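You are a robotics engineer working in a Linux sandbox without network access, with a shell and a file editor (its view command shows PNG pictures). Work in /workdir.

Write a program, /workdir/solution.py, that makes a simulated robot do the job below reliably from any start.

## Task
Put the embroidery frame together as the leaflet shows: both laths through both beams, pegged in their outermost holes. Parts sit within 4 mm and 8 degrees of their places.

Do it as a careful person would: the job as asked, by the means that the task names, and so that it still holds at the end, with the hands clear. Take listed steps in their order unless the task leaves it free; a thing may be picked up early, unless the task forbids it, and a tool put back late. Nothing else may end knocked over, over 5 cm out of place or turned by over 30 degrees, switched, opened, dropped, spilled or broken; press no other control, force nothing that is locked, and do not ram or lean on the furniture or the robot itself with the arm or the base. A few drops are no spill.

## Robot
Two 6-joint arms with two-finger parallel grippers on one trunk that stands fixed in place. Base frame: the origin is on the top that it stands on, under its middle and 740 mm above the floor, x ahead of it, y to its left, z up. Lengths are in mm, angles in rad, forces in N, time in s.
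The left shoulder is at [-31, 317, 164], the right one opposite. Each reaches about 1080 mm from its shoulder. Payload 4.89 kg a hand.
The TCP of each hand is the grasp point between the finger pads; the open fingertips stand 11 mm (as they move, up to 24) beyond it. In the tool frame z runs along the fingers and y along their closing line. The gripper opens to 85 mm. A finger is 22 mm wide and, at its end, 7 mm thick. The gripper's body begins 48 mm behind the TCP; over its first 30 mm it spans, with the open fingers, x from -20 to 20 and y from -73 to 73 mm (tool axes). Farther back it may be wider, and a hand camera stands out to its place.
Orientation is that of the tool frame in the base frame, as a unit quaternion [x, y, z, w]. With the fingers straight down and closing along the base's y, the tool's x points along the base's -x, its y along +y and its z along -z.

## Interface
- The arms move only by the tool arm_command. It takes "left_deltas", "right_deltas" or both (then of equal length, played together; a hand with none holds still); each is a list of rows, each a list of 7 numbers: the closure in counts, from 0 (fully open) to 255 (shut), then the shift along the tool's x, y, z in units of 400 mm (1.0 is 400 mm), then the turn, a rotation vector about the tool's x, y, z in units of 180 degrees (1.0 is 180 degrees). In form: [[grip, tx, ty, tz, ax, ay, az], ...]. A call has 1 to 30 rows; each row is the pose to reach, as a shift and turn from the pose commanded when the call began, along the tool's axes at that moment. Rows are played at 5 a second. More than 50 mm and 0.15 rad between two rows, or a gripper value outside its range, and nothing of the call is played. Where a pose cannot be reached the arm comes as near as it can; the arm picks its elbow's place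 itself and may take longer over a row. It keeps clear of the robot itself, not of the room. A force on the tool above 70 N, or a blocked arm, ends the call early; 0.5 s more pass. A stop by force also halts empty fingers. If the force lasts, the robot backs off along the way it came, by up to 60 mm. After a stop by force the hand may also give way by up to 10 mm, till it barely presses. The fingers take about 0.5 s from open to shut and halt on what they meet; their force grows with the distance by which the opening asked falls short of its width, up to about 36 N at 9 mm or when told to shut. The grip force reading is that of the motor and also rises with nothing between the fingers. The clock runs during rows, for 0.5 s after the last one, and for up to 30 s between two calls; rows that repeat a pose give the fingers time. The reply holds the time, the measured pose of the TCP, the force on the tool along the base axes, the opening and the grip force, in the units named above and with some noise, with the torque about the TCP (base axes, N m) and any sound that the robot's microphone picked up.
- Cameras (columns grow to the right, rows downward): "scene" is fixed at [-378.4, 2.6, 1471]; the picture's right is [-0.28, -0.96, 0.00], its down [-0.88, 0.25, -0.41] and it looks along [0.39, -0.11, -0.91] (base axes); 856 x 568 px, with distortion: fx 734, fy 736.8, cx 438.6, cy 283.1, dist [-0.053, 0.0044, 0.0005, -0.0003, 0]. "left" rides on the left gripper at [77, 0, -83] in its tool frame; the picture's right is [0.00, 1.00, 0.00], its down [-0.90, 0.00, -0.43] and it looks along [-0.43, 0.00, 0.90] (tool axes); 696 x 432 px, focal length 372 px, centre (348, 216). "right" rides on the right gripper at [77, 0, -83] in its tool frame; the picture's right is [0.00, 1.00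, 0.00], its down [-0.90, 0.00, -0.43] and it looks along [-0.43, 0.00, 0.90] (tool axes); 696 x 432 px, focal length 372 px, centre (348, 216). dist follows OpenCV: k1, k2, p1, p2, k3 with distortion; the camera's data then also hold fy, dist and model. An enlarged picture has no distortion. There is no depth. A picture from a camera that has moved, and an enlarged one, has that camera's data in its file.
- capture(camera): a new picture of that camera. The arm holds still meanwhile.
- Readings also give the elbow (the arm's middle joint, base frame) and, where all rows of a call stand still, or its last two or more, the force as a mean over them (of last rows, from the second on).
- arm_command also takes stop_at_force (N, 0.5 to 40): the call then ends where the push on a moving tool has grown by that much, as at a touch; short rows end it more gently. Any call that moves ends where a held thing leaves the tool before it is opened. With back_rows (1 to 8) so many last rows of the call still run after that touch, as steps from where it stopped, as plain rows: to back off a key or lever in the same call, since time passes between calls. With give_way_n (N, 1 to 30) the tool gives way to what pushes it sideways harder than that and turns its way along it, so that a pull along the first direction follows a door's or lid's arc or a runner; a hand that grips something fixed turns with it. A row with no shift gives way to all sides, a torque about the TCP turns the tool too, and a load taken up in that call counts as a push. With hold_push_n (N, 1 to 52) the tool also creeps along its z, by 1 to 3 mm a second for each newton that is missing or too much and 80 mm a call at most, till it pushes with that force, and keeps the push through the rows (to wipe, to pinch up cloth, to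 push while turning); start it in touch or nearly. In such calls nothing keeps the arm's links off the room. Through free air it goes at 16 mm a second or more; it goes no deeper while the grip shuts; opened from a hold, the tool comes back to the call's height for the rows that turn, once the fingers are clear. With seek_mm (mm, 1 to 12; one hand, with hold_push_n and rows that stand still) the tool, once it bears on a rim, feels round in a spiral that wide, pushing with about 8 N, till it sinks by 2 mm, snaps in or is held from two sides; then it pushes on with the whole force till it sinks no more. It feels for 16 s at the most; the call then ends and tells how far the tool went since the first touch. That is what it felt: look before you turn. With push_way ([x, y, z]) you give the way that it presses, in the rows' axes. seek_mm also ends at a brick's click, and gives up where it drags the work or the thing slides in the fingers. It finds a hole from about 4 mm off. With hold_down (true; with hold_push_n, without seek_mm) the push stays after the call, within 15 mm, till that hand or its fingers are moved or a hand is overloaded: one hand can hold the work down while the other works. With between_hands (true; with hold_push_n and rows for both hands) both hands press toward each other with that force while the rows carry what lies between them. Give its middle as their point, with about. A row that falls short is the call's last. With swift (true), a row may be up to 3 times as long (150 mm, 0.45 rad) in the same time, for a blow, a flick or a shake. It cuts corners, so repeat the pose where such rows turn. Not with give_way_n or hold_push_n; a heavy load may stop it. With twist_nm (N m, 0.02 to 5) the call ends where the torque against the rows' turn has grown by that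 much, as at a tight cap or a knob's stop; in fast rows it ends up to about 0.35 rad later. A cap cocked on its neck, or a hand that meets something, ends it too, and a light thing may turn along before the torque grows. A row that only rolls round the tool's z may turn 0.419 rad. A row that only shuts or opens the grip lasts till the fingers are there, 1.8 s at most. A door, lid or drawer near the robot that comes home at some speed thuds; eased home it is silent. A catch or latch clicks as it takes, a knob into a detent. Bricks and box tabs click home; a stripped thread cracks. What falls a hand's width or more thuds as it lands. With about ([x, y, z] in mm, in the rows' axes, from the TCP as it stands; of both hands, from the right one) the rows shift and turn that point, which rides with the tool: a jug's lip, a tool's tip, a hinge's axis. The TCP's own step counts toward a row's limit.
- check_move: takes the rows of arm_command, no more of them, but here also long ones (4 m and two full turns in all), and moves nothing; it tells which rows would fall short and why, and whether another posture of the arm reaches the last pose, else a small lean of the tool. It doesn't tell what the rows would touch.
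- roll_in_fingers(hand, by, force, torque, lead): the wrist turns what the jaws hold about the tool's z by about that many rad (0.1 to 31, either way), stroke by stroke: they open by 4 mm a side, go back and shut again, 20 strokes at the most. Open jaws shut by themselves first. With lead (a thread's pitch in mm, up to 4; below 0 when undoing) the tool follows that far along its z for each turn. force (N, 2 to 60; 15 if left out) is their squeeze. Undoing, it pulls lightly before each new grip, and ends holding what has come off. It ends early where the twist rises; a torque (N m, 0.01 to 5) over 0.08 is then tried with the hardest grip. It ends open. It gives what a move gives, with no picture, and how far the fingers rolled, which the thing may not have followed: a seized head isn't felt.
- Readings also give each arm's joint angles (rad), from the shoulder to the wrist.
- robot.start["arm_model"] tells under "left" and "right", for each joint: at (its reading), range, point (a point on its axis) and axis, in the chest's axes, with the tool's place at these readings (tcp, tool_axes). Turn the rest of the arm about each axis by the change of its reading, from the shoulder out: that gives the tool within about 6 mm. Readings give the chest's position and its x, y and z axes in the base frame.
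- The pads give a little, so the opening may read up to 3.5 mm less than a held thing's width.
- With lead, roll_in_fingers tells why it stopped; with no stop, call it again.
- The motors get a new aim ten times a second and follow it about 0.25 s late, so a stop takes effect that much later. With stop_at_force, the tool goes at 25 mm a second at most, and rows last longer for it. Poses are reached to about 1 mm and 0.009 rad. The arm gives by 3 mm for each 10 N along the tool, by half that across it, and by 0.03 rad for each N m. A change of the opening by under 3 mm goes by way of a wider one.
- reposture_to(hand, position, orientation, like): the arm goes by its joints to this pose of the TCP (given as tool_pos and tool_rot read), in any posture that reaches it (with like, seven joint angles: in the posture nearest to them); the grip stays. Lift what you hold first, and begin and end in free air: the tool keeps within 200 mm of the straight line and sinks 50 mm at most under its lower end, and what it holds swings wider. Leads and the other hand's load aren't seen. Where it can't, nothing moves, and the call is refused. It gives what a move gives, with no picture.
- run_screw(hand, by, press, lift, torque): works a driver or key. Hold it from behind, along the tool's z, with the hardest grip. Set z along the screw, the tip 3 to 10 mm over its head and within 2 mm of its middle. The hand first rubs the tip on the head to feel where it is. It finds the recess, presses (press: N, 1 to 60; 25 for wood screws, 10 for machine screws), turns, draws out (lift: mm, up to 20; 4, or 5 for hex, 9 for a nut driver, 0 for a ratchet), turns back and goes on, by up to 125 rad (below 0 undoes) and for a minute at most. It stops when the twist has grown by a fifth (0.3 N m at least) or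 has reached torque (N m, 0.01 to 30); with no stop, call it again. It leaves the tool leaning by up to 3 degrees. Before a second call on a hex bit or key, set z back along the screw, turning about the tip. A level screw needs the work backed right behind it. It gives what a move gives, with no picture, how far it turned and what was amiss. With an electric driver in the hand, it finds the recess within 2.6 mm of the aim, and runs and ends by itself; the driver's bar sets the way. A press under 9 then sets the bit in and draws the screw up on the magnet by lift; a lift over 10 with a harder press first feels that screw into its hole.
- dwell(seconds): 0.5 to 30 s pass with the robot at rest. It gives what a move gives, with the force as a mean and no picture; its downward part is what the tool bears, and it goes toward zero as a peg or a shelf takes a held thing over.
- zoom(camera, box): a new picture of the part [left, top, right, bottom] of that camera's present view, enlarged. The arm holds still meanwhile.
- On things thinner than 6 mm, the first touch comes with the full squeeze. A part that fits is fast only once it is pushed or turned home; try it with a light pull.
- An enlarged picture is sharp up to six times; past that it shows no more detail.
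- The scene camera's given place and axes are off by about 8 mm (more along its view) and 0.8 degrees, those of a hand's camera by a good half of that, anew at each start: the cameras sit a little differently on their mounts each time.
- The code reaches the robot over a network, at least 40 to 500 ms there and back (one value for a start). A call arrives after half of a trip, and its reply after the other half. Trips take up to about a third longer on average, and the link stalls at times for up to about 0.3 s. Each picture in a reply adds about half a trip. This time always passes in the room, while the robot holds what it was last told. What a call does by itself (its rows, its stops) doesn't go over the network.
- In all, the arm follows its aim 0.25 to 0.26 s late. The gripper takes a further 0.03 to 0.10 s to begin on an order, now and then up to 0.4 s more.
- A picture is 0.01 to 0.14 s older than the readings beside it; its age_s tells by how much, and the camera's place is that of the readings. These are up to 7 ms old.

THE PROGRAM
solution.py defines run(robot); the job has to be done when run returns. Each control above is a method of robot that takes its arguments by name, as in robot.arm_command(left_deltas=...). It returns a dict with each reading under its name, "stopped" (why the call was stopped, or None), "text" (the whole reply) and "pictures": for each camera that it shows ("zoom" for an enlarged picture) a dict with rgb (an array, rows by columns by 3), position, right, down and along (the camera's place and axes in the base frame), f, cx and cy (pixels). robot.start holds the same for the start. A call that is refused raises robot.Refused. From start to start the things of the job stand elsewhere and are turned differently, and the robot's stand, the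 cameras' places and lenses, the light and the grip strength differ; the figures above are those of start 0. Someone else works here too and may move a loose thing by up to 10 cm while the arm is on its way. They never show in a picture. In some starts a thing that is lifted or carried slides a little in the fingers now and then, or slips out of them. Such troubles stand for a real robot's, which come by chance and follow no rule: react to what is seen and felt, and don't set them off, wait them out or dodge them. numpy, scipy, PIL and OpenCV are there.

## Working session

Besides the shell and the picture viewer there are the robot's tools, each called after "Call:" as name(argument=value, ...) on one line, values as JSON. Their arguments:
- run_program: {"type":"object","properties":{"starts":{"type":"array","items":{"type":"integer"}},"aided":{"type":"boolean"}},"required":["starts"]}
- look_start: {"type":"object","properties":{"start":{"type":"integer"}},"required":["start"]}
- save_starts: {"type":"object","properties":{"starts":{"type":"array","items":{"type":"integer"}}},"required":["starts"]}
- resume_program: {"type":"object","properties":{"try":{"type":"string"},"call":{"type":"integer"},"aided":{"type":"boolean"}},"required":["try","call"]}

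Start 0 reads:
t: 0.0
left_tool_pos: [385.5, -46.9, 328.0]
left_tool_rot: [0.0, 1.0, 0.0, 0.0]
left_contact_force: [-0.7, 0.6, -0.5]
left_wrist_torque: [-0.04, -0.02, 0.01]
left_finger_gap: 85.3
left_gripper_force: 0.1
left_joint angles: [0.724, 0.145, 0.0, 1.463, 1.607, 1.571, 0.724]
left_elbow: [102.6, 375.0, 585.9]
right_tool_pos: [455.1, -646.8, 271.4]
right_tool_rot: [0.0, 1.0, 0.0, 0.001]
right_contact_force: [-0.4, 0.6, 0.2]
right_wrist_torque: [0.01, 0.0, 0.02]
right_finger_gap: 85.1
right_gripper_force: 0.1
right_joint angles: [-0.819, -0.119, 0.0, 1.876, 1.759, 1.571, -0.819]
right_elbow: [31.1, -377.6, 583.0]
chest position: [0.0, -0.1, 164.1]
chest axes: [[1.0, 0.0, 0.0], [0.0, 1.0, 0.0], [0.0, 0.0, 1.0]]
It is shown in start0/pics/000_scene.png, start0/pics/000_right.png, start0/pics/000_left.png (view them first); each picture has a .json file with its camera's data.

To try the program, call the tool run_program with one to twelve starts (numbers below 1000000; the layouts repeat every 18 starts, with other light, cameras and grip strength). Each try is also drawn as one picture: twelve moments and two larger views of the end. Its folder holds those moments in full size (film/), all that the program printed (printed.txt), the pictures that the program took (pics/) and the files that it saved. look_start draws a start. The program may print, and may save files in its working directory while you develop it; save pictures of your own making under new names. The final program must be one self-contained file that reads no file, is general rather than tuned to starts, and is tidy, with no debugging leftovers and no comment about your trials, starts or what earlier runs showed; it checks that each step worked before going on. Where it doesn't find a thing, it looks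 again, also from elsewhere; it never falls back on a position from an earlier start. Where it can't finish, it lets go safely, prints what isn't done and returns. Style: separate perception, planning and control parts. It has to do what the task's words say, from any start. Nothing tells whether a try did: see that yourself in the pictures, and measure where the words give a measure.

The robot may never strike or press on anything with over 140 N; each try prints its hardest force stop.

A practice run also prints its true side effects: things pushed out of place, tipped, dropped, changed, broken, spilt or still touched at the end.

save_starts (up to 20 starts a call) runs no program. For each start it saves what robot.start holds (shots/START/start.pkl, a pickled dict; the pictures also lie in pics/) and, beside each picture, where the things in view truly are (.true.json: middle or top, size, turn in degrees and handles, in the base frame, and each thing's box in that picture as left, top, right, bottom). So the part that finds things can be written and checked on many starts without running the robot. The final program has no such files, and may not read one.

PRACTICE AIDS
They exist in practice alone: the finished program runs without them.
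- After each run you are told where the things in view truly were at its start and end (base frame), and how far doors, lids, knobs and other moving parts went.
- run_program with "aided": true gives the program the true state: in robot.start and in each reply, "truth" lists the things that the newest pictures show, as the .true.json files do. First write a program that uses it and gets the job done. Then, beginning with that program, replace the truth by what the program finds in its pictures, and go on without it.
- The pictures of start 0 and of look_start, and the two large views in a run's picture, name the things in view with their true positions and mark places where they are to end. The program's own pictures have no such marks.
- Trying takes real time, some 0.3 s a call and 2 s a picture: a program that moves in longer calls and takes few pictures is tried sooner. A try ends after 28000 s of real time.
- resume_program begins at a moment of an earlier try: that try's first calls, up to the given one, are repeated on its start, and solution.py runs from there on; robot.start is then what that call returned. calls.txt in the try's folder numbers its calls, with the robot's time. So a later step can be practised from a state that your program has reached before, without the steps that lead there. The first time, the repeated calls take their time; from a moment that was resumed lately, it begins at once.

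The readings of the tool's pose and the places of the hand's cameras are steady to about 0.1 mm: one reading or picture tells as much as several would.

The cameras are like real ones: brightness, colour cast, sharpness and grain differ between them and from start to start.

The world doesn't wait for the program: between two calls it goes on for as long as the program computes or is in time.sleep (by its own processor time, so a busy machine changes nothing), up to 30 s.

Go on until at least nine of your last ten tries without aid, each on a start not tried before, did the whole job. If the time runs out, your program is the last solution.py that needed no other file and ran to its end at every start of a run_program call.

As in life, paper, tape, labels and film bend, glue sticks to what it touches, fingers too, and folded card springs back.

```bash
cd /workdir; ls -laR . | head -50; cat start0/pics/*.json; nproc; free -g; python3 -c "import cv2, numpy, scipy; print(cv2.__version__, numpy.__version__, scipy.__version__)"
```

```text
.:
total 16
drwxr-xr-x  4 agent agent 4096 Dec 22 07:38 .
drwxr-xr-x 22 root  root  4096 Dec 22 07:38 ..
drwxr-xr-x  2 agent agent 4096 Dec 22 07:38 pics
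drwxr-xr-x  3 agent agent 4096 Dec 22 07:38 start0

./pics:
total 8
drwxr-xr-x 2 agent agent 4096 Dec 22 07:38 .
drwxr-xr-x 4 agent agent 4096 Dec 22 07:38 ..

./start0:
total 12
drwxr-xr-x 3 agent agent 4096 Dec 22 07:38 .
drwxr-xr-x 4 agent agent 4096 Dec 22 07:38 ..
drwxr-xr-x 2 agent agent 4096 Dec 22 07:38 pics

./start0/pics:
total 1336
drwxr-xr-x 2 agent agent   4096 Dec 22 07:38 .
drwxr-xr-x 3 agent agent   4096 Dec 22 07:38 ..
-rw-r--r-- 1 agent agent    194 Jan  1  1970 000_left.json
-rw-r--r-- 1 agent agent 374057 Jan  1  1970 000_left.png
-rw-r--r-- 1 agent agent    195 Jan  1  1970 000_right.json
-rw-r--r-- 1 agent agent 340102 Jan  1  1970 000_right.png
-rw-r--r-- 1 agent agent    273 Jan  1  1970 000_scene.json
-rw-r--r-- 1 agent agent 622986 Jan  1  1970 000_scene.png
{"position": [308.3, -46.8, 411.5], "right": [-0.0001, 1.0, -0.0004], "down": [0.9022, 0.0003, 0.4313], "along": [0.4313, -0.0003, -0.9022], "f": 372.3, "cx": 348.0, "cy": 216.0, "age_s": 0.043}{"position": [379.0, -645.9, 354.1], "right": [-0.0002, 1.0, -0.0009], "down": [0.9019, 0.0006, 0.4321], "along": [0.4321, -0.0007, -0.9019], "f": 372.3, "cx": 348.0, "cy": 216.0, "age_s": 0.037}{"position": [-378.4, 2.6, 1471.0], "right": [-0.2766, -0.961, 0.0], "down": [-0.8785, 0.2528, -0.4055], "along": [0.3896, -0.1121, -0.9141], "f": 734.0, "cx": 438.6, "cy": 283.1, "fy": 736.8, "dist": [-0.053, 0.0044, 0.0005, -0.0003, 0], "model": "radial", "age_s": 0.047}2
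               total        used        free      shared  buff/cache   available
Mem:               3           0           3           0           0           3
Swap:              0           0           0
4.12.0 2.3.5 1.16.1
```

View /workdir/start0/pics/000_scene.png

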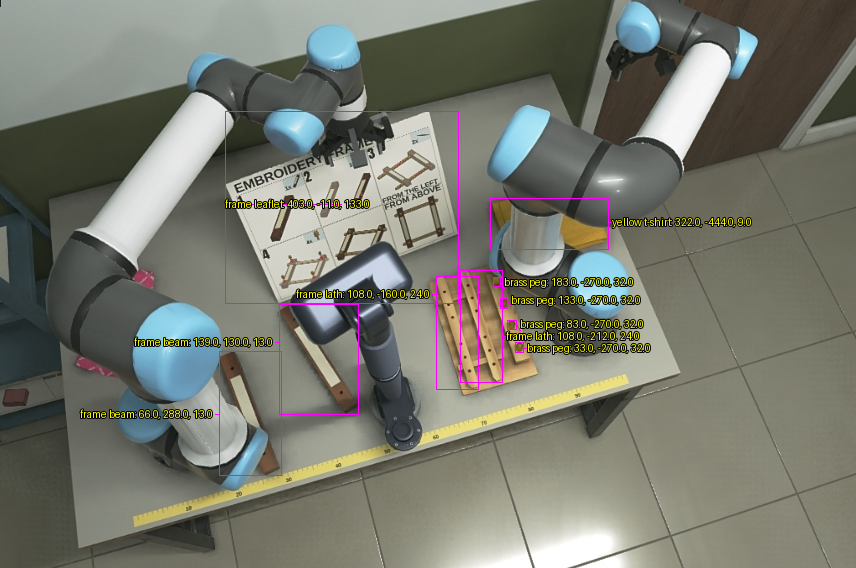

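View /workdir/start0/pics/000_right.png

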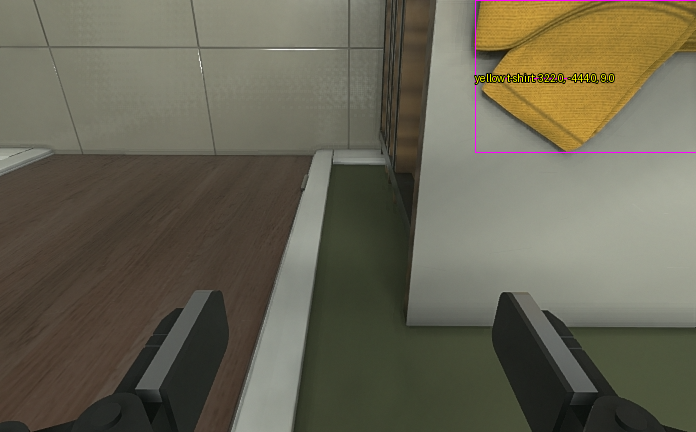

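View /workdir/start0/pics/000_left.png

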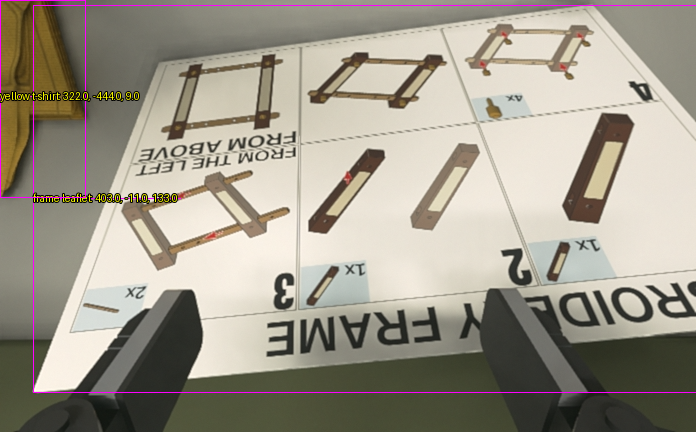

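Call:
save_starts(starts=[0,1,2,3,4,5,6,7,8,9,10,11,12,13,14,15,16,17])

```text
shots/0: start.pkl, pics/000_scene.true.json, pics/000_right.true.json, pics/000_left.true.json
shots/1: start.pkl, pics/000_scene.true.json, pics/000_right.true.json, pics/000_left.true.json
shots/2: start.pkl, pics/000_scene.true.json, pics/000_right.true.json, pics/000_left.true.json
shots/3: start.pkl, pics/000_scene.true.json, pics/000_right.true.json, pics/000_left.true.json
shots/4: start.pkl, pics/000_scene.true.json, pics/000_right.true.json, pics/000_left.true.json
shots/5: start.pkl, pics/000_scene.true.json, pics/000_right.true.json, pics/000_left.true.json
shots/6: start.pkl, pics/000_scene.true.json, pics/000_right.true.json, pics/000_left.true.json
shots/7: start.pkl, pics/000_scene.true.json, pics/000_right.true.json, pics/000_left.true.json
shots/8: start.pkl, pics/000_scene.true.json, pics/000_right.true.json, pics/000_left.true.json
shots/9: start.pkl, pics/000_scene.true.json, pics/000_right.true.json, pics/000_left.true.json
shots/10: start.pkl, pics/000_scene.true.json, pics/000_right.true.json, pics/000_left.true.json
shots/11: start.pkl, pics/000_scene.true.json, pics/000_right.true.json, pics/000_left.true.json
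shots/12: start.pkl, pics/000_scene.true.json, pics/000_right.true.json, pics/000_left.true.json
shots/13: start.pkl, pics/000_scene.true.json, pics/000_right.true.json, pics/000_left.true.json
shots/14: start.pkl, pics/000_scene.true.json, pics/000_right.true.json, pics/000_left.true.json
shots/15: start.pkl, pics/000_scene.true.json, pics/000_right.true.json, pics/000_left.true.json
shots/16: start.pkl, pics/000_scene.true.json, pics/000_right.true.json, pics/000_left.true.json
shots/17: start.pkl, pics/000_scene.true.json, pics/000_right.true.json, pics/000_left.true.json
```

```bash
cd /workdir; ls -R shots/0; cat shots/0/pics/000_scene.true.json; python3 -c "
import pickle
d=pickle.load(open('shots/0/start.pkl','rb'))
for k,v in d.items():
    if k=='pictures':
        for c,p in v.items(): print(c,{a:(b if a!='rgb' else b.shape) for a,b in p.items()})
    else: print(k,':',v)
"
```

```text
shots/0:
pics
start.pkl

shots/0/pics:
000_left.json
000_left.png
000_left.true.json
000_right.json
000_right.png
000_right.true.json
000_scene.json
000_scene.png
000_scene.true.json
{"time_s": 0.0, "things": [{"name": "frame beam", "centre": [139.0, 130.0, 13.0], "size": [32.0, 260.0, 26.0], "yaw": -72.0, "tilt": 0, "foot_top_z": [0.0, 26.0], "box": [279, 304, 358, 414]}, {"name": "frame beam", "centre": [66.0, 288.0, 13.0], "size": [32.0, 260.0, 26.0], "yaw": -81.0, "tilt": 0, "foot_top_z": [0.0, 26.0], "box": [219, 351, 281, 475]}, {"name": "frame lath", "centre": [108.0, -160.0, 24.0], "size": [20.0, 250.0, 8.0], "yaw": -90.0, "tilt": 0, "foot_top_z": [20.0, 28.0], "box": [436, 276, 478, 389]}, {"name": "frame lath", "centre": [108.0, -212.0, 24.0], "size": [20.0, 250.0, 8.0], "yaw": -90.0, "tilt": 0, "foot_top_z": [20.0, 28.0], "box": [460, 270, 502, 382]}, {"name": "brass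 peg", "centre": [33.0, -270.0, 32.0], "size": [15.0, 15.0, 43.0], "yaw": 90.0, "tilt": 0, "foot_top_z": [10.0, 53.0], "box": [515, 342, 523, 352]}, {"name": "brass peg", "centre": [83.0, -270.0, 32.0], "size": [15.0, 15.0, 43.0], "yaw": 90.0, "tilt": 0, "foot_top_z": [10.0, 53.0], "box": [507, 320, 516, 329]}, {"name": "brass peg", "centre": [133.0, -270.0, 32.0], "size": [15.0, 15.0, 43.0], "yaw": 90.0, "tilt": 0, "foot_top_z": [10.0, 53.0], "box": [500, 298, 507, 308]}, {"name": "brass peg", "centre": [183.0, -270.0, 32.0], "size": [15.0, 15.0, 43.0], "yaw": 90.0, "tilt": 0, "foot_top_z": [10.0, 53.0], "box": [493, 277, 500, 286]}, {"name": "frame leaflet", "centre": [403.0, -11.0, 133.0], "size": [420.0, 193.0, 265.0], "yaw": -83.0, "tilt": 0, "foot_top_z": [0.0, 265.0], "box": [225, 111, 458, 303]}, {"name": "yellow t-shirt", "centre": [322.0, -444.0, 9.0], "corners": [[222.0, -323.0, 2.0], [225.0, -542.0, 11.0], [424.0, -528.0, 6.0], [388.0, -323.0, 2.0]], "top_z": 26.0, "own_corners": [[388.0, -323.0, 2.0], [381.0, -325.0, 16.0], [459.0, -425.0, 9.0], [468.0, -435.0, 10.0]], "lies_open": 0.32, "neck": [226.0, -347.0, 23.0], "box": [490, 198, 608, 249]}]}stopped : None
text : t: 0.0
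left_tool_pos: [385.5, -46.9, 328.0]
left_tool_rot: [0.0, 1.0, 0.0, 0.0]
left_contact_force: [-0.7, 0.6, -0.5]
left_wrist_torque: [-0.04, -0.02, 0.01]
left_finger_gap: 85.3
left_gripper_force: 0.1
left_joint angles: [0.724, 0.145, 0.0, 1.463, 1.607, 1.571, 0.724]
left_elbow: [102.6, 375.0, 585.9]
right_tool_pos: [455.1, -646.8, 271.4]
right_tool_rot: [0.0, 1.0, 0.0, 0.001]
right_contact_force: [-0.4, 0.6, 0.2]
right_wrist_torque: [0.01, 0.0, 0.02]
right_finger_gap: 85.1
right_gripper_force: 0.1
right_joint angles: [-0.819, -0.119, 0.0, 1.876, 1.759, 1.571, -0.819]
right_elbow: [31.1, -377.6, 583.0]
chest position: [0.0, -0.1, 164.1]
chest axes: [[1.0, 0.0, 0.0], [0.0, 1.0, 0.0], [0.0, 0.0, 1.0]]
t : 0.0
left_tool_pos : [385.5, -46.9, 328.0]
left_tool_rot : [0.0, 1.0, 0.0, 0.0]
left_contact_force : [-0.7, 0.6, -0.5]
left_wrist_torque : [-0.04, -0.02, 0.01]
left_finger_gap : 85.3
left_gripper_force : 0.1
left_joint angles : [0.724, 0.145, 0.0, 1.463, 1.607, 1.571, 0.724]
left_elbow : [102.6, 375.0, 585.9]
right_tool_pos : [455.1, -646.8, 271.4]
right_tool_rot : [0.0, 1.0, 0.0, 0.001]
right_contact_force : [-0.4, 0.6, 0.2]
right_wrist_torque : [0.01, 0.0, 0.02]
right_finger_gap : 85.1
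right_gripper_force : 0.1
right_joint angles : [-0.819, -0.119, 0.0, 1.876, 1.759, 1.571, -0.819]
right_elbow : [31.1, -377.6, 583.0]
chest position : [0.0, -0.1, 164.1]
chest axes : [[1.0, 0.0, 0.0], [0.0, 1.0, 0.0], [0.0, 0.0, 1.0]]
scene {'position': array([-378.4,    2.6, 1471. ]), 'right': array([-0.2766, -0.961 ,  0.    ]), 'down': array([-0.8785,  0.2528, -0.4055]), 'along': array([ 0.3896, -0.1121, -0.9141]), 'f': 734.0, 'cx': 438.6, 'cy': 283.1, 'fy': 736.8, 'dist': array([-0.053 ,  0.0044,  0.0005, -0.0003,  0.    ]), 'model': 'radial', 'age_s': 0.047, 'rgb': (568, 856, 3)}
right {'position': array([ 379. , -645.9,  354.1]), 'right': array([-2.e-04,  1.e+00, -9.e-04]), 'down': array([9.019e-01, 6.000e-04, 4.321e-01]), 'along': array([ 4.321e-01, -7.000e-04, -9.019e-01]), 'f': 372.3, 'cx': 348.0, 'cy': 216.0, 'age_s': 0.037, 'rgb': (432, 696, 3)}
left {'position': array([308.3, -46.8, 411.5]), 'right': array([-1.e-04,  1.e+00, -4.e-04]), 'down': array([9.022e-01, 3.000e-04, 4.313e-01]), 'along': array([ 4.313e-01, -3.000e-04, -9.022e-01]), 'f': 372.3, 'cx': 348.0, 'cy': 216.0, 'age_s': 0.043, 'rgb': (432, 696, 3)}
arm_model : {'left': {'at': [0.72431, 0.14504, 0.0, 1.46311, 1.60815, 1.5708, 0.72431], 'range': [[-2.96706, 2.96706], [-1.65806, 1.95477], [0.0, 0.0], [0.03491, 2.86234], [-1.15192, 4.76475], [-2.96706, 2.96706], [-3.05433, 3.05433]], 'point': [[60.0, 420.0, 0.0], [-31.4, 316.6, 0.0], [-31.4, 316.6, 0.0], [101.4, 374.0, 420.6], [394.8, 114.5, 405.9], [310.6, 19.4, 405.9], [385.5, -46.9, 305.9]], 'axis': [[0.0, 0.0, -1.0], [0.6626, 0.749, 0.0], [0.0, 0.0, 0.0], [0.6626, 0.749, 0.0], [-0.6626, -0.749, 0.0], [0.749, -0.6626, 0.0001], [0.0, 0.0001, 1.0]], 'slides': [False, False, False, False, False, False, False], 'tcp': [385.5, -46.9, 163.9], 'tool_axes':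 [[-1.0, 0.0001, 0.0], [0.0001, 1.0, -0.0001], [0.0, -0.0001, -1.0]]}, 'right': {'at': [-0.81926, -0.11781, 0.0, 1.87553, 1.75877, 1.57062, -0.81908], 'range': [[-2.96706, 2.96706], [-1.65806, 1.95477], [0.0, 0.0], [0.03491, 2.86234], [-1.15192, 4.76475], [-2.96706, 2.96706], [-3.05433, 3.05433]], 'point': [[60.0, -420.0, 0.0], [160.8, -325.8, 0.0], [160.8, -325.8, 0.0], [31.0, -378.7, 422.1], [294.0, -660.1, 349.3], [386.8, -573.4, 349.3], [455.1, -646.6, 249.4]], 'axis': [[0.0, 0.0, 1.0], [0.7307, 0.6827, 0.0], [0.0, 0.0, 0.0], [0.7307, 0.6827, 0.0], [-0.7307, -0.6827, 0.0], [-0.6827, 0.7307, -0.0012], [0.001, -0.0007, -1.0]], 'slides': [False, False, False, False, False, False, False], 'tcp': [455.3, -646.7, 107.3], 'tool_axes': [[-1.0, 0.0001, -0.001], [0.0001, 1.0, -0.0007], [0.001, -0.0007, -1.0]]}}
```

```bash
cd /workdir; cat > summ.py <<'E'
import json,pickle,numpy as np
for s in range(18):
    d=pickle.load(open(f'shots/{s}/start.pkl','rb'))
    print('==',s,'L',d['left_tool_pos'],d['left_tool_rot'],'R',d['right_tool_pos'],d['right_tool_rot'],'chest',d['chest position'],d['chest axes'][0], 'bases',d['arm_model']['left']['point'][0],d['arm_model']['right']['point'][0])
    print('   cam',d['pictures']['scene']['position'],d['pictures']['scene']['f'],d['pictures']['scene']['rgb'].shape,d['pictures']['left']['f'],d['pictures']['left']['rgb'].shape, d['pictures']['left'].get('dist'))
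    seen={}
    for c in ['scene','left','right']:
        for t in json.load(open(f'shots/{s}/pics/000_{c}.true.json'))['things']:
            seen[(t['name'],tuple(t['centre']))]=t
    for k,t in seen.items(): print('   ',t['name'],t['centre'],t.get('size'),t.get('yaw'),t.get('tilt'))
E
python3 summ.py
python3 -c "
from PIL import Image
for g in range(3):
    M=Image.new('RGB',(856*2,568*3))
    for i in range(6):
        M.paste(Image.open(f'shots/{g*6+i}/pics/000_scene.png'),((i%2)*856,(i//2)*568))
    M.save(f'/tmp/m{g}.png')
"
```

```text
== 0 L [385.5, -46.9, 328.0] [0.0, 1.0, 0.0, 0.0] R [455.1, -646.8, 271.4] [0.0, 1.0, 0.0, 0.001] chest [0.0, -0.1, 164.1] [1.0, 0.0, 0.0] bases [60.0, 420.0, 0.0] [60.0, -420.0, 0.0]
   cam [-378.4    2.6 1471. ] 734.0 (568, 856, 3) 372.3 (432, 696, 3) None
    frame beam [139.0, 130.0, 13.0] [32.0, 260.0, 26.0] -72.0 0
    frame beam [66.0, 288.0, 13.0] [32.0, 260.0, 26.0] -81.0 0
    frame lath [108.0, -160.0, 24.0] [20.0, 250.0, 8.0] -90.0 0
    frame lath [108.0, -212.0, 24.0] [20.0, 250.0, 8.0] -90.0 0
    brass peg [33.0, -270.0, 32.0] [15.0, 15.0, 43.0] 90.0 0
    brass peg [83.0, -270.0, 32.0] [15.0, 15.0, 43.0] 90.0 0
    brass peg [133.0, -270.0, 32.0] [15.0, 15.0, 43.0] 90.0 0
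    brass peg [183.0, -270.0, 32.0] [15.0, 15.0, 43.0] 90.0 0
    frame leaflet [403.0, -11.0, 133.0] [420.0, 193.0, 265.0] -83.0 0
    yellow t-shirt [322.0, -444.0, 9.0] None None None
== 1 L [469.4, -71.7, 252.3] [0.0, 1.0, 0.0, 0.0] R [507.0, -536.6, 246.0] [0.0, 1.0, 0.0, 0.001] chest [0.0, -0.0, 164.0] [1.0, 0.0004, 0.0] bases [60.0, 420.0, 0.0] [60.0, -420.0, 0.0]
   cam [-612.4 -740.1  361.4] 643.2 (568, 856, 3) 372.3 (432, 696, 3) None
    frame beam [82.0, 149.0, 13.0] [32.0, 260.0, 26.0] -111.0 0
    frame beam [127.0, 298.0, 13.0] [32.0, 260.0, 26.0] -89.0 0
    frame lath [108.0, -160.0, 24.0] [20.0, 250.0, 8.0] -90.0 0
    frame lath [108.0, -212.0, 24.0] [20.0, 250.0, 8.0] -90.0 0
    brass peg [33.0, -270.0, 32.0] [15.0, 15.0, 43.0] 90.0 0
    brass peg [83.0, -270.0, 32.0] [15.0, 15.0, 43.0] 90.0 0
    brass peg [133.0, -270.0, 32.0] [15.0, 15.0, 43.0] 90.0 0
    brass peg [183.0, -270.0, 32.0] [15.0, 15.0, 43.0] 90.0 0
    frame leaflet [410.0, 156.0, 133.0] [420.0, 193.0, 265.0] -98.0 0
    yellow t-shirt [322.0, -444.0, 9.0] None None None
== 2 L [560.8, -8.6, 313.5] [0.0, 1.0, 0.0, 0.0] R [468.7, -606.7, 251.1] [0.0, 1.0, 0.0, 0.0] chest [0.2, -0.0, 164.1] [1.0, 0.0004, 0.0] bases [60.0, 420.0, 0.0] [60.0, -420.0, 0.0]
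   cam [-98.2   9.3 830.5] 410.1 (568, 856, 3) 372.3 (432, 696, 3) None
    frame beam [114.0, 121.0, 13.0] [32.0, 260.0, 26.0] -80.0 0
    frame beam [145.0, 292.0, 13.0] [32.0, 260.0, 26.0] -74.0 0
    frame lath [137.0, -162.0, 24.0] [20.0, 250.0, 8.0] -91.0 0
    frame lath [137.0, -214.0, 24.0] [20.0, 250.0, 8.0] -91.0 0
    brass peg [61.0, -271.0, 32.0] [15.0, 15.0, 43.0] 89.0 0
    brass peg [111.0, -271.0, 32.0] [15.0, 15.0, 43.0] 89.0 0
    brass peg [161.0, -272.0, 32.0] [15.0, 15.0, 43.0] 89.0 0
    brass peg [211.0, -273.0, 32.0] [15.0, 15.0, 43.0] 89.0 0
    frame leaflet [459.0, 84.0, 133.0] [420.0, 193.0, 265.0] -85.0 0
    yellow t-shirt [322.0, -444.0, 9.0] None None None
== 3 L [384.5, -55.8, 270.7] [0.0, 1.0, 0.0, 0.0] R [459.3, -634.5, 308.4] [0.0, 1.0, -0.001, 0.001] chest [0.0, -0.0, 164.0] [1.0, 0.0, 0.0] bases [60.0, 420.0, 0.0] [60.0, -420.0, 0.0]
   cam [-94.8  -5.8 832.7] 374.6 (568, 856, 3) 372.3 (432, 696, 3) None
    frame beam [96.0, 140.0, 13.0] [32.0, 260.0, 26.0] -68.0 0
    frame beam [62.0, 275.0, 13.0] [32.0, 260.0, 26.0] -72.0 0
    frame lath [109.0, -160.0, 24.0] [20.0, 250.0, 8.0] -91.0 0
    frame lath [108.0, -212.0, 24.0] [20.0, 250.0, 8.0] -91.0 0
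    brass peg [32.0, -269.0, 32.0] [15.0, 15.0, 43.0] 89.0 0
    brass peg [82.0, -269.0, 32.0] [15.0, 15.0, 43.0] 89.0 0
    brass peg [132.0, -270.0, 32.0] [15.0, 15.0, 43.0] 89.0 0
    brass peg [182.0, -271.0, 32.0] [15.0, 15.0, 43.0] 89.0 0
    frame leaflet [429.0, 2.0, 133.0] [420.0, 193.0, 265.0] -87.0 0
    yellow t-shirt [322.0, -444.0, 9.0] None None None
    lath board [108.0, -215.0, 17.0] [160.0, 260.0, 34.0] -91.0 0
== 4 L [474.3, -21.1, 269.7] [0.0, 1.0, 0.0, 0.0] R [274.6, -757.1, 310.5] [0.0, 1.0, 0.0, 0.0] chest [0.1, 0.1, 164.0] [1.0, 0.0004, 0.0] bases [60.0, 420.0, 0.0] [60.0, -420.0, 0.0]
   cam [-434.3  294.7  856.6] 585.2 (568, 856, 3) 372.3 (432, 696, 3) None
    frame beam [101.0, 155.0, 13.0] [32.0, 260.0, 26.0] -89.0 0
    frame lath [106.0, -161.0, 24.0] [20.0, 250.0, 8.0] -90.0 0
    frame lath [106.0, -213.0, 24.0] [20.0, 250.0, 8.0] -90.0 0
    brass peg [30.0, -271.0, 32.0] [15.0, 15.0, 43.0] 90.0 0
    brass peg [80.0, -271.0, 32.0] [15.0, 15.0, 43.0] 90.0 0
    brass peg [130.0, -271.0, 32.0] [15.0, 15.0, 43.0] 90.0 0
    brass peg [180.0, -271.0, 32.0] [15.0, 15.0, 43.0] 90.0 0
    frame leaflet [443.0, 65.0, 133.0] [420.0, 193.0, 265.0] -72.0 0
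    yellow t-shirt [322.0, -444.0, 9.0] None None None
== 5 L [383.5, -61.3, 309.7] [0.0, 1.0, 0.0, 0.0] R [397.5, -537.0, 256.8] [-0.001, 1.0, -0.001, 0.0] chest [0.0, 0.0, 164.1] [1.0, 0.0004, 0.0] bases [60.0, 420.0, 0.0] [60.0, -420.0, 0.0]
   cam [-107.    15.1  825.4] 394.7 (568, 856, 3) 372.3 (432, 696, 3) None
    frame beam [94.0, 142.0, 13.0] [32.0, 260.0, 26.0] -100.0 0
    frame beam [100.0, 294.0, 13.0] [32.0, 260.0, 26.0] -85.0 0
    frame lath [106.0, -155.0, 24.0] [20.0, 250.0, 8.0] -92.0 0
    frame lath [104.0, -207.0, 24.0] [20.0, 250.0, 8.0] -92.0 0
    brass peg [27.0, -262.0, 32.0] [15.0, 15.0, 43.0] 88.0 0
    brass peg [77.0, -264.0, 32.0] [15.0, 15.0, 43.0] 88.0 0
    brass peg [127.0, -266.0, 32.0] [15.0, 15.0, 43.0] 88.0 0
    brass peg [177.0, -268.0, 32.0] [15.0, 15.0, 43.0] 88.0 0
    frame leaflet [416.0, 44.0, 133.0] [420.0, 193.0, 265.0] -79.0 0
    yellow t-shirt [322.0, -444.0, 9.0] None None None
    lath board [104.0, -210.0, 17.0] [160.0, 260.0, 34.0] -92.0 0
== 6 L [387.7, -22.5, 256.4] [0.0, 1.0, 0.0, 0.0] R [292.6, -767.6, 292.3] [0.0, 1.0, 0.0, 0.0] chest [-0.1, 0.1, 164.0] [1.0, 0.0004, 0.0] bases [60.0, 420.0, 0.0] [60.0, -420.0, 0.0]
   cam [-169.4  -54.2 1188.7] 519.5 (568, 856, 3) 372.3 (432, 696, 3) None
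    frame beam [81.0, 140.0, 13.0] [32.0, 260.0, 26.0] -74.0 0
    frame beam [101.0, 277.0, 13.0] [32.0, 260.0, 26.0] -74.0 0
    frame lath [126.0, -161.0, 24.0] [20.0, 250.0, 8.0] -93.0 0
    frame lath [123.0, -213.0, 24.0] [20.0, 250.0, 8.0] -93.0 0
    brass peg [46.0, -267.0, 32.0] [15.0, 15.0, 43.0] 87.0 0
    brass peg [96.0, -269.0, 32.0] [15.0, 15.0, 43.0] 87.0 0
    brass peg [145.0, -272.0, 32.0] [15.0, 15.0, 43.0] 87.0 0
    brass peg [195.0, -274.0, 32.0] [15.0, 15.0, 43.0] 87.0 0
    frame leaflet [479.0, 122.0, 133.0] [420.0, 193.0, 265.0] -103.0 0
    lath board [123.0, -216.0, 17.0] [160.0, 260.0, 34.0] -93.0 0
    yellow t-shirt [322.0, -444.0, 9.0] None None None
== 7 L [384.0, -60.2, 334.8] [0.0, 1.0, 0.0, 0.0] R [302.4, -774.8, 329.0] [0.0, 1.0, -0.001, 0.0] chest [0.2, -0.0, 164.1] [1.0, 0.0004, 0.0] bases [60.0, 420.0, 0.0] [60.0, -420.0, 0.0]
   cam [-428.7 -255.  1478. ] 734.0 (568, 856, 3) 372.3 (432, 696, 3) None
    frame beam [124.0, 145.0, 13.0] [32.0, 260.0, 26.0] -95.0 0
    frame beam [92.0, 297.0, 13.0] [32.0, 260.0, 26.0] -87.0 0
    frame lath [132.0, -162.0, 24.0] [20.0, 250.0, 8.0] -91.0 0
    frame lath [131.0, -214.0, 24.0] [20.0, 250.0, 8.0] -91.0 0
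    brass peg [56.0, -271.0, 32.0] [15.0, 15.0, 43.0] 89.0 0
    brass peg [106.0, -272.0, 32.0] [15.0, 15.0, 43.0] 89.0 0
    brass peg [156.0, -272.0, 32.0] [15.0, 15.0, 43.0] 89.0 0
    brass peg [206.0, -273.0, 32.0] [15.0, 15.0, 43.0] 89.0 0
    frame leaflet [389.0, -23.0, 133.0] [420.0, 193.0, 265.0] -90.0 0
    lath board [131.0, -217.0, 17.0] [160.0, 260.0, 34.0] -91.0 0
== 8 L [552.7, -96.3, 256.5] [0.0, 1.0, 0.0, 0.0] R [507.7, -525.2, 245.1] [0.0, 1.0, 0.0, 0.0] chest [0.0, 0.0, 164.1] [1.0, 0.0004, 0.0] bases [60.0, 420.0, 0.0] [60.0, -420.0, 0.0]
   cam [-157.1  882.7 1013.2] 734.0 (568, 856, 3) 372.3 (432, 696, 3) None
    frame beam [158.0, 124.0, 13.0] [32.0, 260.0, 26.0] -66.0 0
    frame beam [143.0, 268.0, 13.0] [32.0, 260.0, 26.0] -83.0 0
    frame lath [108.0, -160.0, 24.0] [20.0, 250.0, 8.0] -90.0 0
    frame lath [108.0, -212.0, 24.0] [20.0, 250.0, 8.0] -90.0 0
    brass peg [33.0, -270.0, 32.0] [15.0, 15.0, 43.0] 90.0 0
    brass peg [83.0, -270.0, 32.0] [15.0, 15.0, 43.0] 90.0 0
    brass peg [133.0, -270.0, 32.0] [15.0, 15.0, 43.0] 90.0 0
    brass peg [183.0, -270.0, 32.0] [15.0, 15.0, 43.0] 90.0 0
    yellow t-shirt [322.0, -444.0, 9.0] None None None
    frame leaflet [470.0, 152.0, 133.0] [420.0, 193.0, 265.0] -96.0 0
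== 9 L [387.5, -30.6, 341.7] [0.0, 1.0, 0.0, 0.0] R [374.6, -581.7, 274.2] [-0.001, 1.0, -0.001, 0.0] chest [0.0, 0.2, 164.0] [1.0, 0.0004, 0.0] bases [60.0, 420.0, 0.0] [60.0, -420.0, 0.0]
   cam [-361.7   65.5 1437. ] 734.0 (568, 856, 3) 372.3 (432, 696, 3) None
    frame beam [99.0, 138.0, 13.0] [32.0, 260.0, 26.0] -95.0 0
    frame beam [92.0, 261.0, 13.0] [32.0, 260.0, 26.0] -63.0 0
    frame lath [108.0, -161.0, 24.0] [20.0, 250.0, 8.0] -92.0 0
    frame lath [106.0, -213.0, 24.0] [20.0, 250.0, 8.0] -92.0 0
    brass peg [29.0, -268.0, 32.0] [15.0, 15.0, 43.0] 88.0 0
    brass peg [79.0, -270.0, 32.0] [15.0, 15.0, 43.0] 88.0 0
    brass peg [129.0, -271.0, 32.0] [15.0, 15.0, 43.0] 88.0 0
    brass peg [179.0, -273.0, 32.0] [15.0, 15.0, 43.0] 88.0 0
    frame leaflet [408.0, 32.0, 133.0] [420.0, 193.0, 265.0] -90.0 0
    yellow t-shirt [322.0, -444.0, 9.0] None None None
== 10 L [471.5, -53.4, 285.0] [0.0, 1.0, 0.0, 0.0] R [464.4, -614.8, 283.8] [0.0, 1.0, -0.001, 0.001] chest [0.0, -0.1, 164.2] [1.0, 0.0, 0.0] bases [60.0, 420.0, 0.0] [60.0, -420.0, 0.0]
   cam [-103.5   15.2  827.6] 427.9 (568, 856, 3) 372.3 (432, 696, 3) None
    frame beam [114.0, 134.0, 13.0] [32.0, 260.0, 26.0] -86.0 0
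    frame beam [135.0, 301.0, 13.0] [32.0, 260.0, 26.0] -88.0 0
    frame lath [108.0, -160.0, 24.0] [20.0, 250.0, 8.0] -90.0 0
    frame lath [108.0, -212.0, 24.0] [20.0, 250.0, 8.0] -90.0 0
    brass peg [33.0, -270.0, 32.0] [15.0, 15.0, 43.0] 90.0 0
    brass peg [83.0, -270.0, 32.0] [15.0, 15.0, 43.0] 90.0 0
    brass peg [133.0, -270.0, 32.0] [15.0, 15.0, 43.0] 90.0 0
    brass peg [183.0, -270.0, 32.0] [15.0, 15.0, 43.0] 90.0 0
    frame leaflet [409.0, 105.0, 133.0] [420.0, 193.0, 265.0] -89.0 0
    yellow t-shirt [322.0, -444.0, 9.0] None None None
== 11 L [474.5, -16.7, 262.8] [-0.001, 1.0, 0.0, 0.0] R [411.7, -535.8, 283.9] [-0.001, 1.0, -0.001, 0.0] chest [-0.1, -0.1, 163.9] [1.0, 0.0004, 0.0] bases [60.0, 420.0, 0.0] [60.0, -420.0, 0.0]
   cam [-544.4 -768.   379.6] 648.0 (568, 856, 3) 372.3 (432, 696, 3) None
    frame beam [93.0, 120.0, 13.0] [32.0, 260.0, 26.0] -81.0 0
    frame beam [89.0, 283.0, 13.0] [32.0, 260.0, 26.0] -67.0 0
    frame lath [108.0, -160.0, 24.0] [20.0, 250.0, 8.0] -90.0 0
    frame lath [108.0, -212.0, 24.0] [20.0, 250.0, 8.0] -90.0 0
    brass peg [33.0, -270.0, 32.0] [15.0, 15.0, 43.0] 90.0 0
    brass peg [83.0, -270.0, 32.0] [15.0, 15.0, 43.0] 90.0 0
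    brass peg [133.0, -270.0, 32.0] [15.0, 15.0, 43.0] 90.0 0
    frame leaflet [394.0, 62.0, 133.0] [420.0, 193.0, 265.0] -98.0 0
    yellow t-shirt [322.0, -444.0, 9.0] None None None
== 12 L [466.2, -90.2, 267.7] [-0.001, 1.0, 0.0, 0.0] R [492.6, -516.8, 302.4] [0.0, 1.0, 0.0, 0.0] chest [0.1, 0.1, 164.0] [1.0, 0.0004, 0.0] bases [60.0, 420.0, 0.0] [60.0, -420.0, 0.0]
   cam [-710.3 -600.1  342. ] 671.1 (568, 856, 3) 372.3 (432, 696, 3) None
    frame beam [84.0, 143.0, 13.0] [32.0, 260.0, 26.0] -107.0 0
    frame beam [92.0, 285.0, 13.0] [32.0, 260.0, 26.0] -72.0 0
    frame lath [110.0, -158.0, 24.0] [20.0, 250.0, 8.0] -90.0 0
    frame lath [109.0, -210.0, 24.0] [20.0, 250.0, 8.0] -90.0 0
    brass peg [34.0, -268.0, 32.0] [15.0, 15.0, 43.0] 90.0 0
    brass peg [84.0, -268.0, 32.0] [15.0, 15.0, 43.0] 90.0 0
    brass peg [134.0, -268.0, 32.0] [15.0, 15.0, 43.0] 90.0 0
    brass peg [184.0, -269.0, 32.0] [15.0, 15.0, 43.0] 90.0 0
    frame leaflet [416.0, 102.0, 133.0] [420.0, 193.0, 265.0] -103.0 0
    yellow t-shirt [322.0, -444.0, 9.0] None None None
== 13 L [561.2, -0.2, 340.5] [0.0, 1.0, 0.0, 0.0] R [468.7, -575.0, 272.7] [-0.001, 1.0, -0.001, 0.001] chest [-0.0, -0.1, 164.1] [1.0, 0.0004, 0.0] bases [60.0, 420.0, 0.0] [60.0, -420.0, 0.0]
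   cam [-154.3  -94.5 1117.2] 562.3 (568, 856, 3) 372.3 (432, 696, 3) None
    frame beam [116.0, 145.0, 13.0] [32.0, 260.0, 26.0] -116.0 0
    frame beam [92.0, 296.0, 13.0] [32.0, 260.0, 26.0] -84.0 0
    frame lath [108.0, -160.0, 24.0] [20.0, 250.0, 8.0] -90.0 0
    frame lath [108.0, -212.0, 24.0] [20.0, 250.0, 8.0] -90.0 0
    brass peg [33.0, -270.0, 32.0] [15.0, 15.0, 43.0] 90.0 0
    brass peg [83.0, -270.0, 32.0] [15.0, 15.0, 43.0] 90.0 0
    brass peg [133.0, -270.0, 32.0] [15.0, 15.0, 43.0] 90.0 0
    frame leaflet [429.0, 145.0, 133.0] [420.0, 193.0, 265.0] -92.0 0
    yellow t-shirt [322.0, -444.0, 9.0] None None None
== 14 L [471.5, -54.5, 294.6] [0.0, 1.0, 0.0, 0.0] R [421.8, -472.4, 300.0] [0.0, 1.0, 0.0, 0.0] chest [-0.1, -0.3, 163.9] [1.0, 0.0004, 0.0] bases [60.0, 420.0, 0.0] [60.0, -420.0, 0.0]
   cam [-1209.8  -996.5   675. ] 734.0 (568, 856, 3) 372.3 (432, 696, 3) None
    frame beam [84.0, 112.0, 13.0] [32.0, 260.0, 26.0] -100.0 0
    frame beam [94.0, 272.0, 13.0] [32.0, 260.0, 26.0] -68.0 0
    frame lath [108.0, -160.0, 24.0] [20.0, 250.0, 8.0] -90.0 0
    frame lath [108.0, -212.0, 24.0] [20.0, 250.0, 8.0] -90.0 0
    brass peg [33.0, -270.0, 32.0] [15.0, 15.0, 43.0] 90.0 0
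    brass peg [83.0, -270.0, 32.0] [15.0, 15.0, 43.0] 90.0 0
    brass peg [133.0, -270.0, 32.0] [15.0, 15.0, 43.0] 90.0 0
    brass peg [183.0, -270.0, 32.0] [15.0, 15.0, 43.0] 90.0 0
    frame leaflet [429.0, 34.0, 133.0] [420.0, 193.0, 265.0] -100.0 0
    yellow t-shirt [322.0, -444.0, 9.0] None None None
== 15 L [384.2, -58.6, 259.5] [0.0, 1.0, 0.0, 0.0] R [398.2, -537.5, 328.7] [-0.001, 1.0, -0.001, 0.0] chest [-0.0, -0.0, 164.0] [1.0, 0.0004, 0.0] bases [60.0, 420.0, 0.0] [60.0, -420.0, 0.0]
   cam [-157.1  170.9 1110.1] 527.1 (568, 856, 3) 372.3 (432, 696, 3) None
    frame beam [107.0, 121.0, 13.0] [32.0, 260.0, 26.0] -97.0 0
    frame beam [99.0, 300.0, 13.0] [32.0, 260.0, 26.0] -81.0 0
    frame lath [108.0, -160.0, 24.0] [20.0, 250.0, 8.0] -90.0 0
    frame lath [108.0, -212.0, 24.0] [20.0, 250.0, 8.0] -90.0 0
    brass peg [33.0, -270.0, 32.0] [15.0, 15.0, 43.0] 90.0 0
    brass peg [83.0, -270.0, 32.0] [15.0, 15.0, 43.0] 90.0 0
    brass peg [133.0, -270.0, 32.0] [15.0, 15.0, 43.0] 90.0 0
    brass peg [183.0, -270.0, 32.0] [15.0, 15.0, 43.0] 90.0 0
    frame leaflet [413.0, 82.0, 133.0] [420.0, 193.0, 265.0] -90.0 0
    yellow t-shirt [322.0, -444.0, 9.0] None None None
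    lath board [108.0, -215.0, 17.0] [160.0, 260.0, 34.0] -90.0 0
== 16 L [553.8, -91.3, 288.9] [0.0, 1.0, 0.0, 0.0] R [459.8, -534.2, 335.9] [0.0, 1.0, 0.0, 0.001] chest [0.1, 0.1, 164.1] [1.0, 0.0004, 0.0] bases [60.0, 420.0, 0.0] [60.0, -420.0, 0.0]
   cam [-1308.6   968.1  1489.1] 734.0 (568, 856, 3) 372.3 (432, 696, 3) None
    frame beam [71.0, 129.0, 13.0] [32.0, 260.0, 26.0] -68.0 0
    frame beam [146.0, 304.0, 13.0] [32.0, 260.0, 26.0] -102.0 0
    frame lath [108.0, -160.0, 24.0] [20.0, 250.0, 8.0] -90.0 0
    frame lath [108.0, -212.0, 24.0] [20.0, 250.0, 8.0] -90.0 0
    brass peg [33.0, -270.0, 32.0] [15.0, 15.0, 43.0] 90.0 0
    brass peg [83.0, -270.0, 32.0] [15.0, 15.0, 43.0] 90.0 0
    brass peg [133.0, -270.0, 32.0] [15.0, 15.0, 43.0] 90.0 0
    brass peg [183.0, -270.0, 32.0] [15.0, 15.0, 43.0] 90.0 0
    frame leaflet [457.0, 65.0, 133.0] [420.0, 193.0, 265.0] -80.0 0
    yellow t-shirt [322.0, -444.0, 9.0] None None None
== 17 L [471.3, -56.1, 295.5] [0.0, 1.0, 0.0, 0.0] R [297.5, -770.9, 323.0] [0.0, 1.0, -0.001, 0.001] chest [-0.1, 0.0, 164.0] [1.0, 0.0004, 0.0] bases [60.0, 420.0, 0.0] [60.0, -420.0, 0.0]
   cam [-1368.9  -963.7   837.4] 734.0 (568, 856, 3) 372.3 (432, 696, 3) None
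    frame beam [130.0, 141.0, 13.0] [32.0, 260.0, 26.0] -113.0 0
    frame beam [82.0, 291.0, 13.0] [32.0, 260.0, 26.0] -80.0 0
    frame lath [108.0, -160.0, 24.0] [20.0, 250.0, 8.0] -90.0 0
    frame lath [108.0, -212.0, 24.0] [20.0, 250.0, 8.0] -90.0 0
    brass peg [33.0, -270.0, 32.0] [15.0, 15.0, 43.0] 90.0 0
    brass peg [83.0, -270.0, 32.0] [15.0, 15.0, 43.0] 90.0 0
    brass peg [133.0, -270.0, 32.0] [15.0, 15.0, 43.0] 90.0 0
    brass peg [183.0, -270.0, 32.0] [15.0, 15.0, 43.0] 90.0 0
    frame leaflet [463.0, 96.0, 133.0] [420.0, 193.0, 265.0] -108.0 0
```

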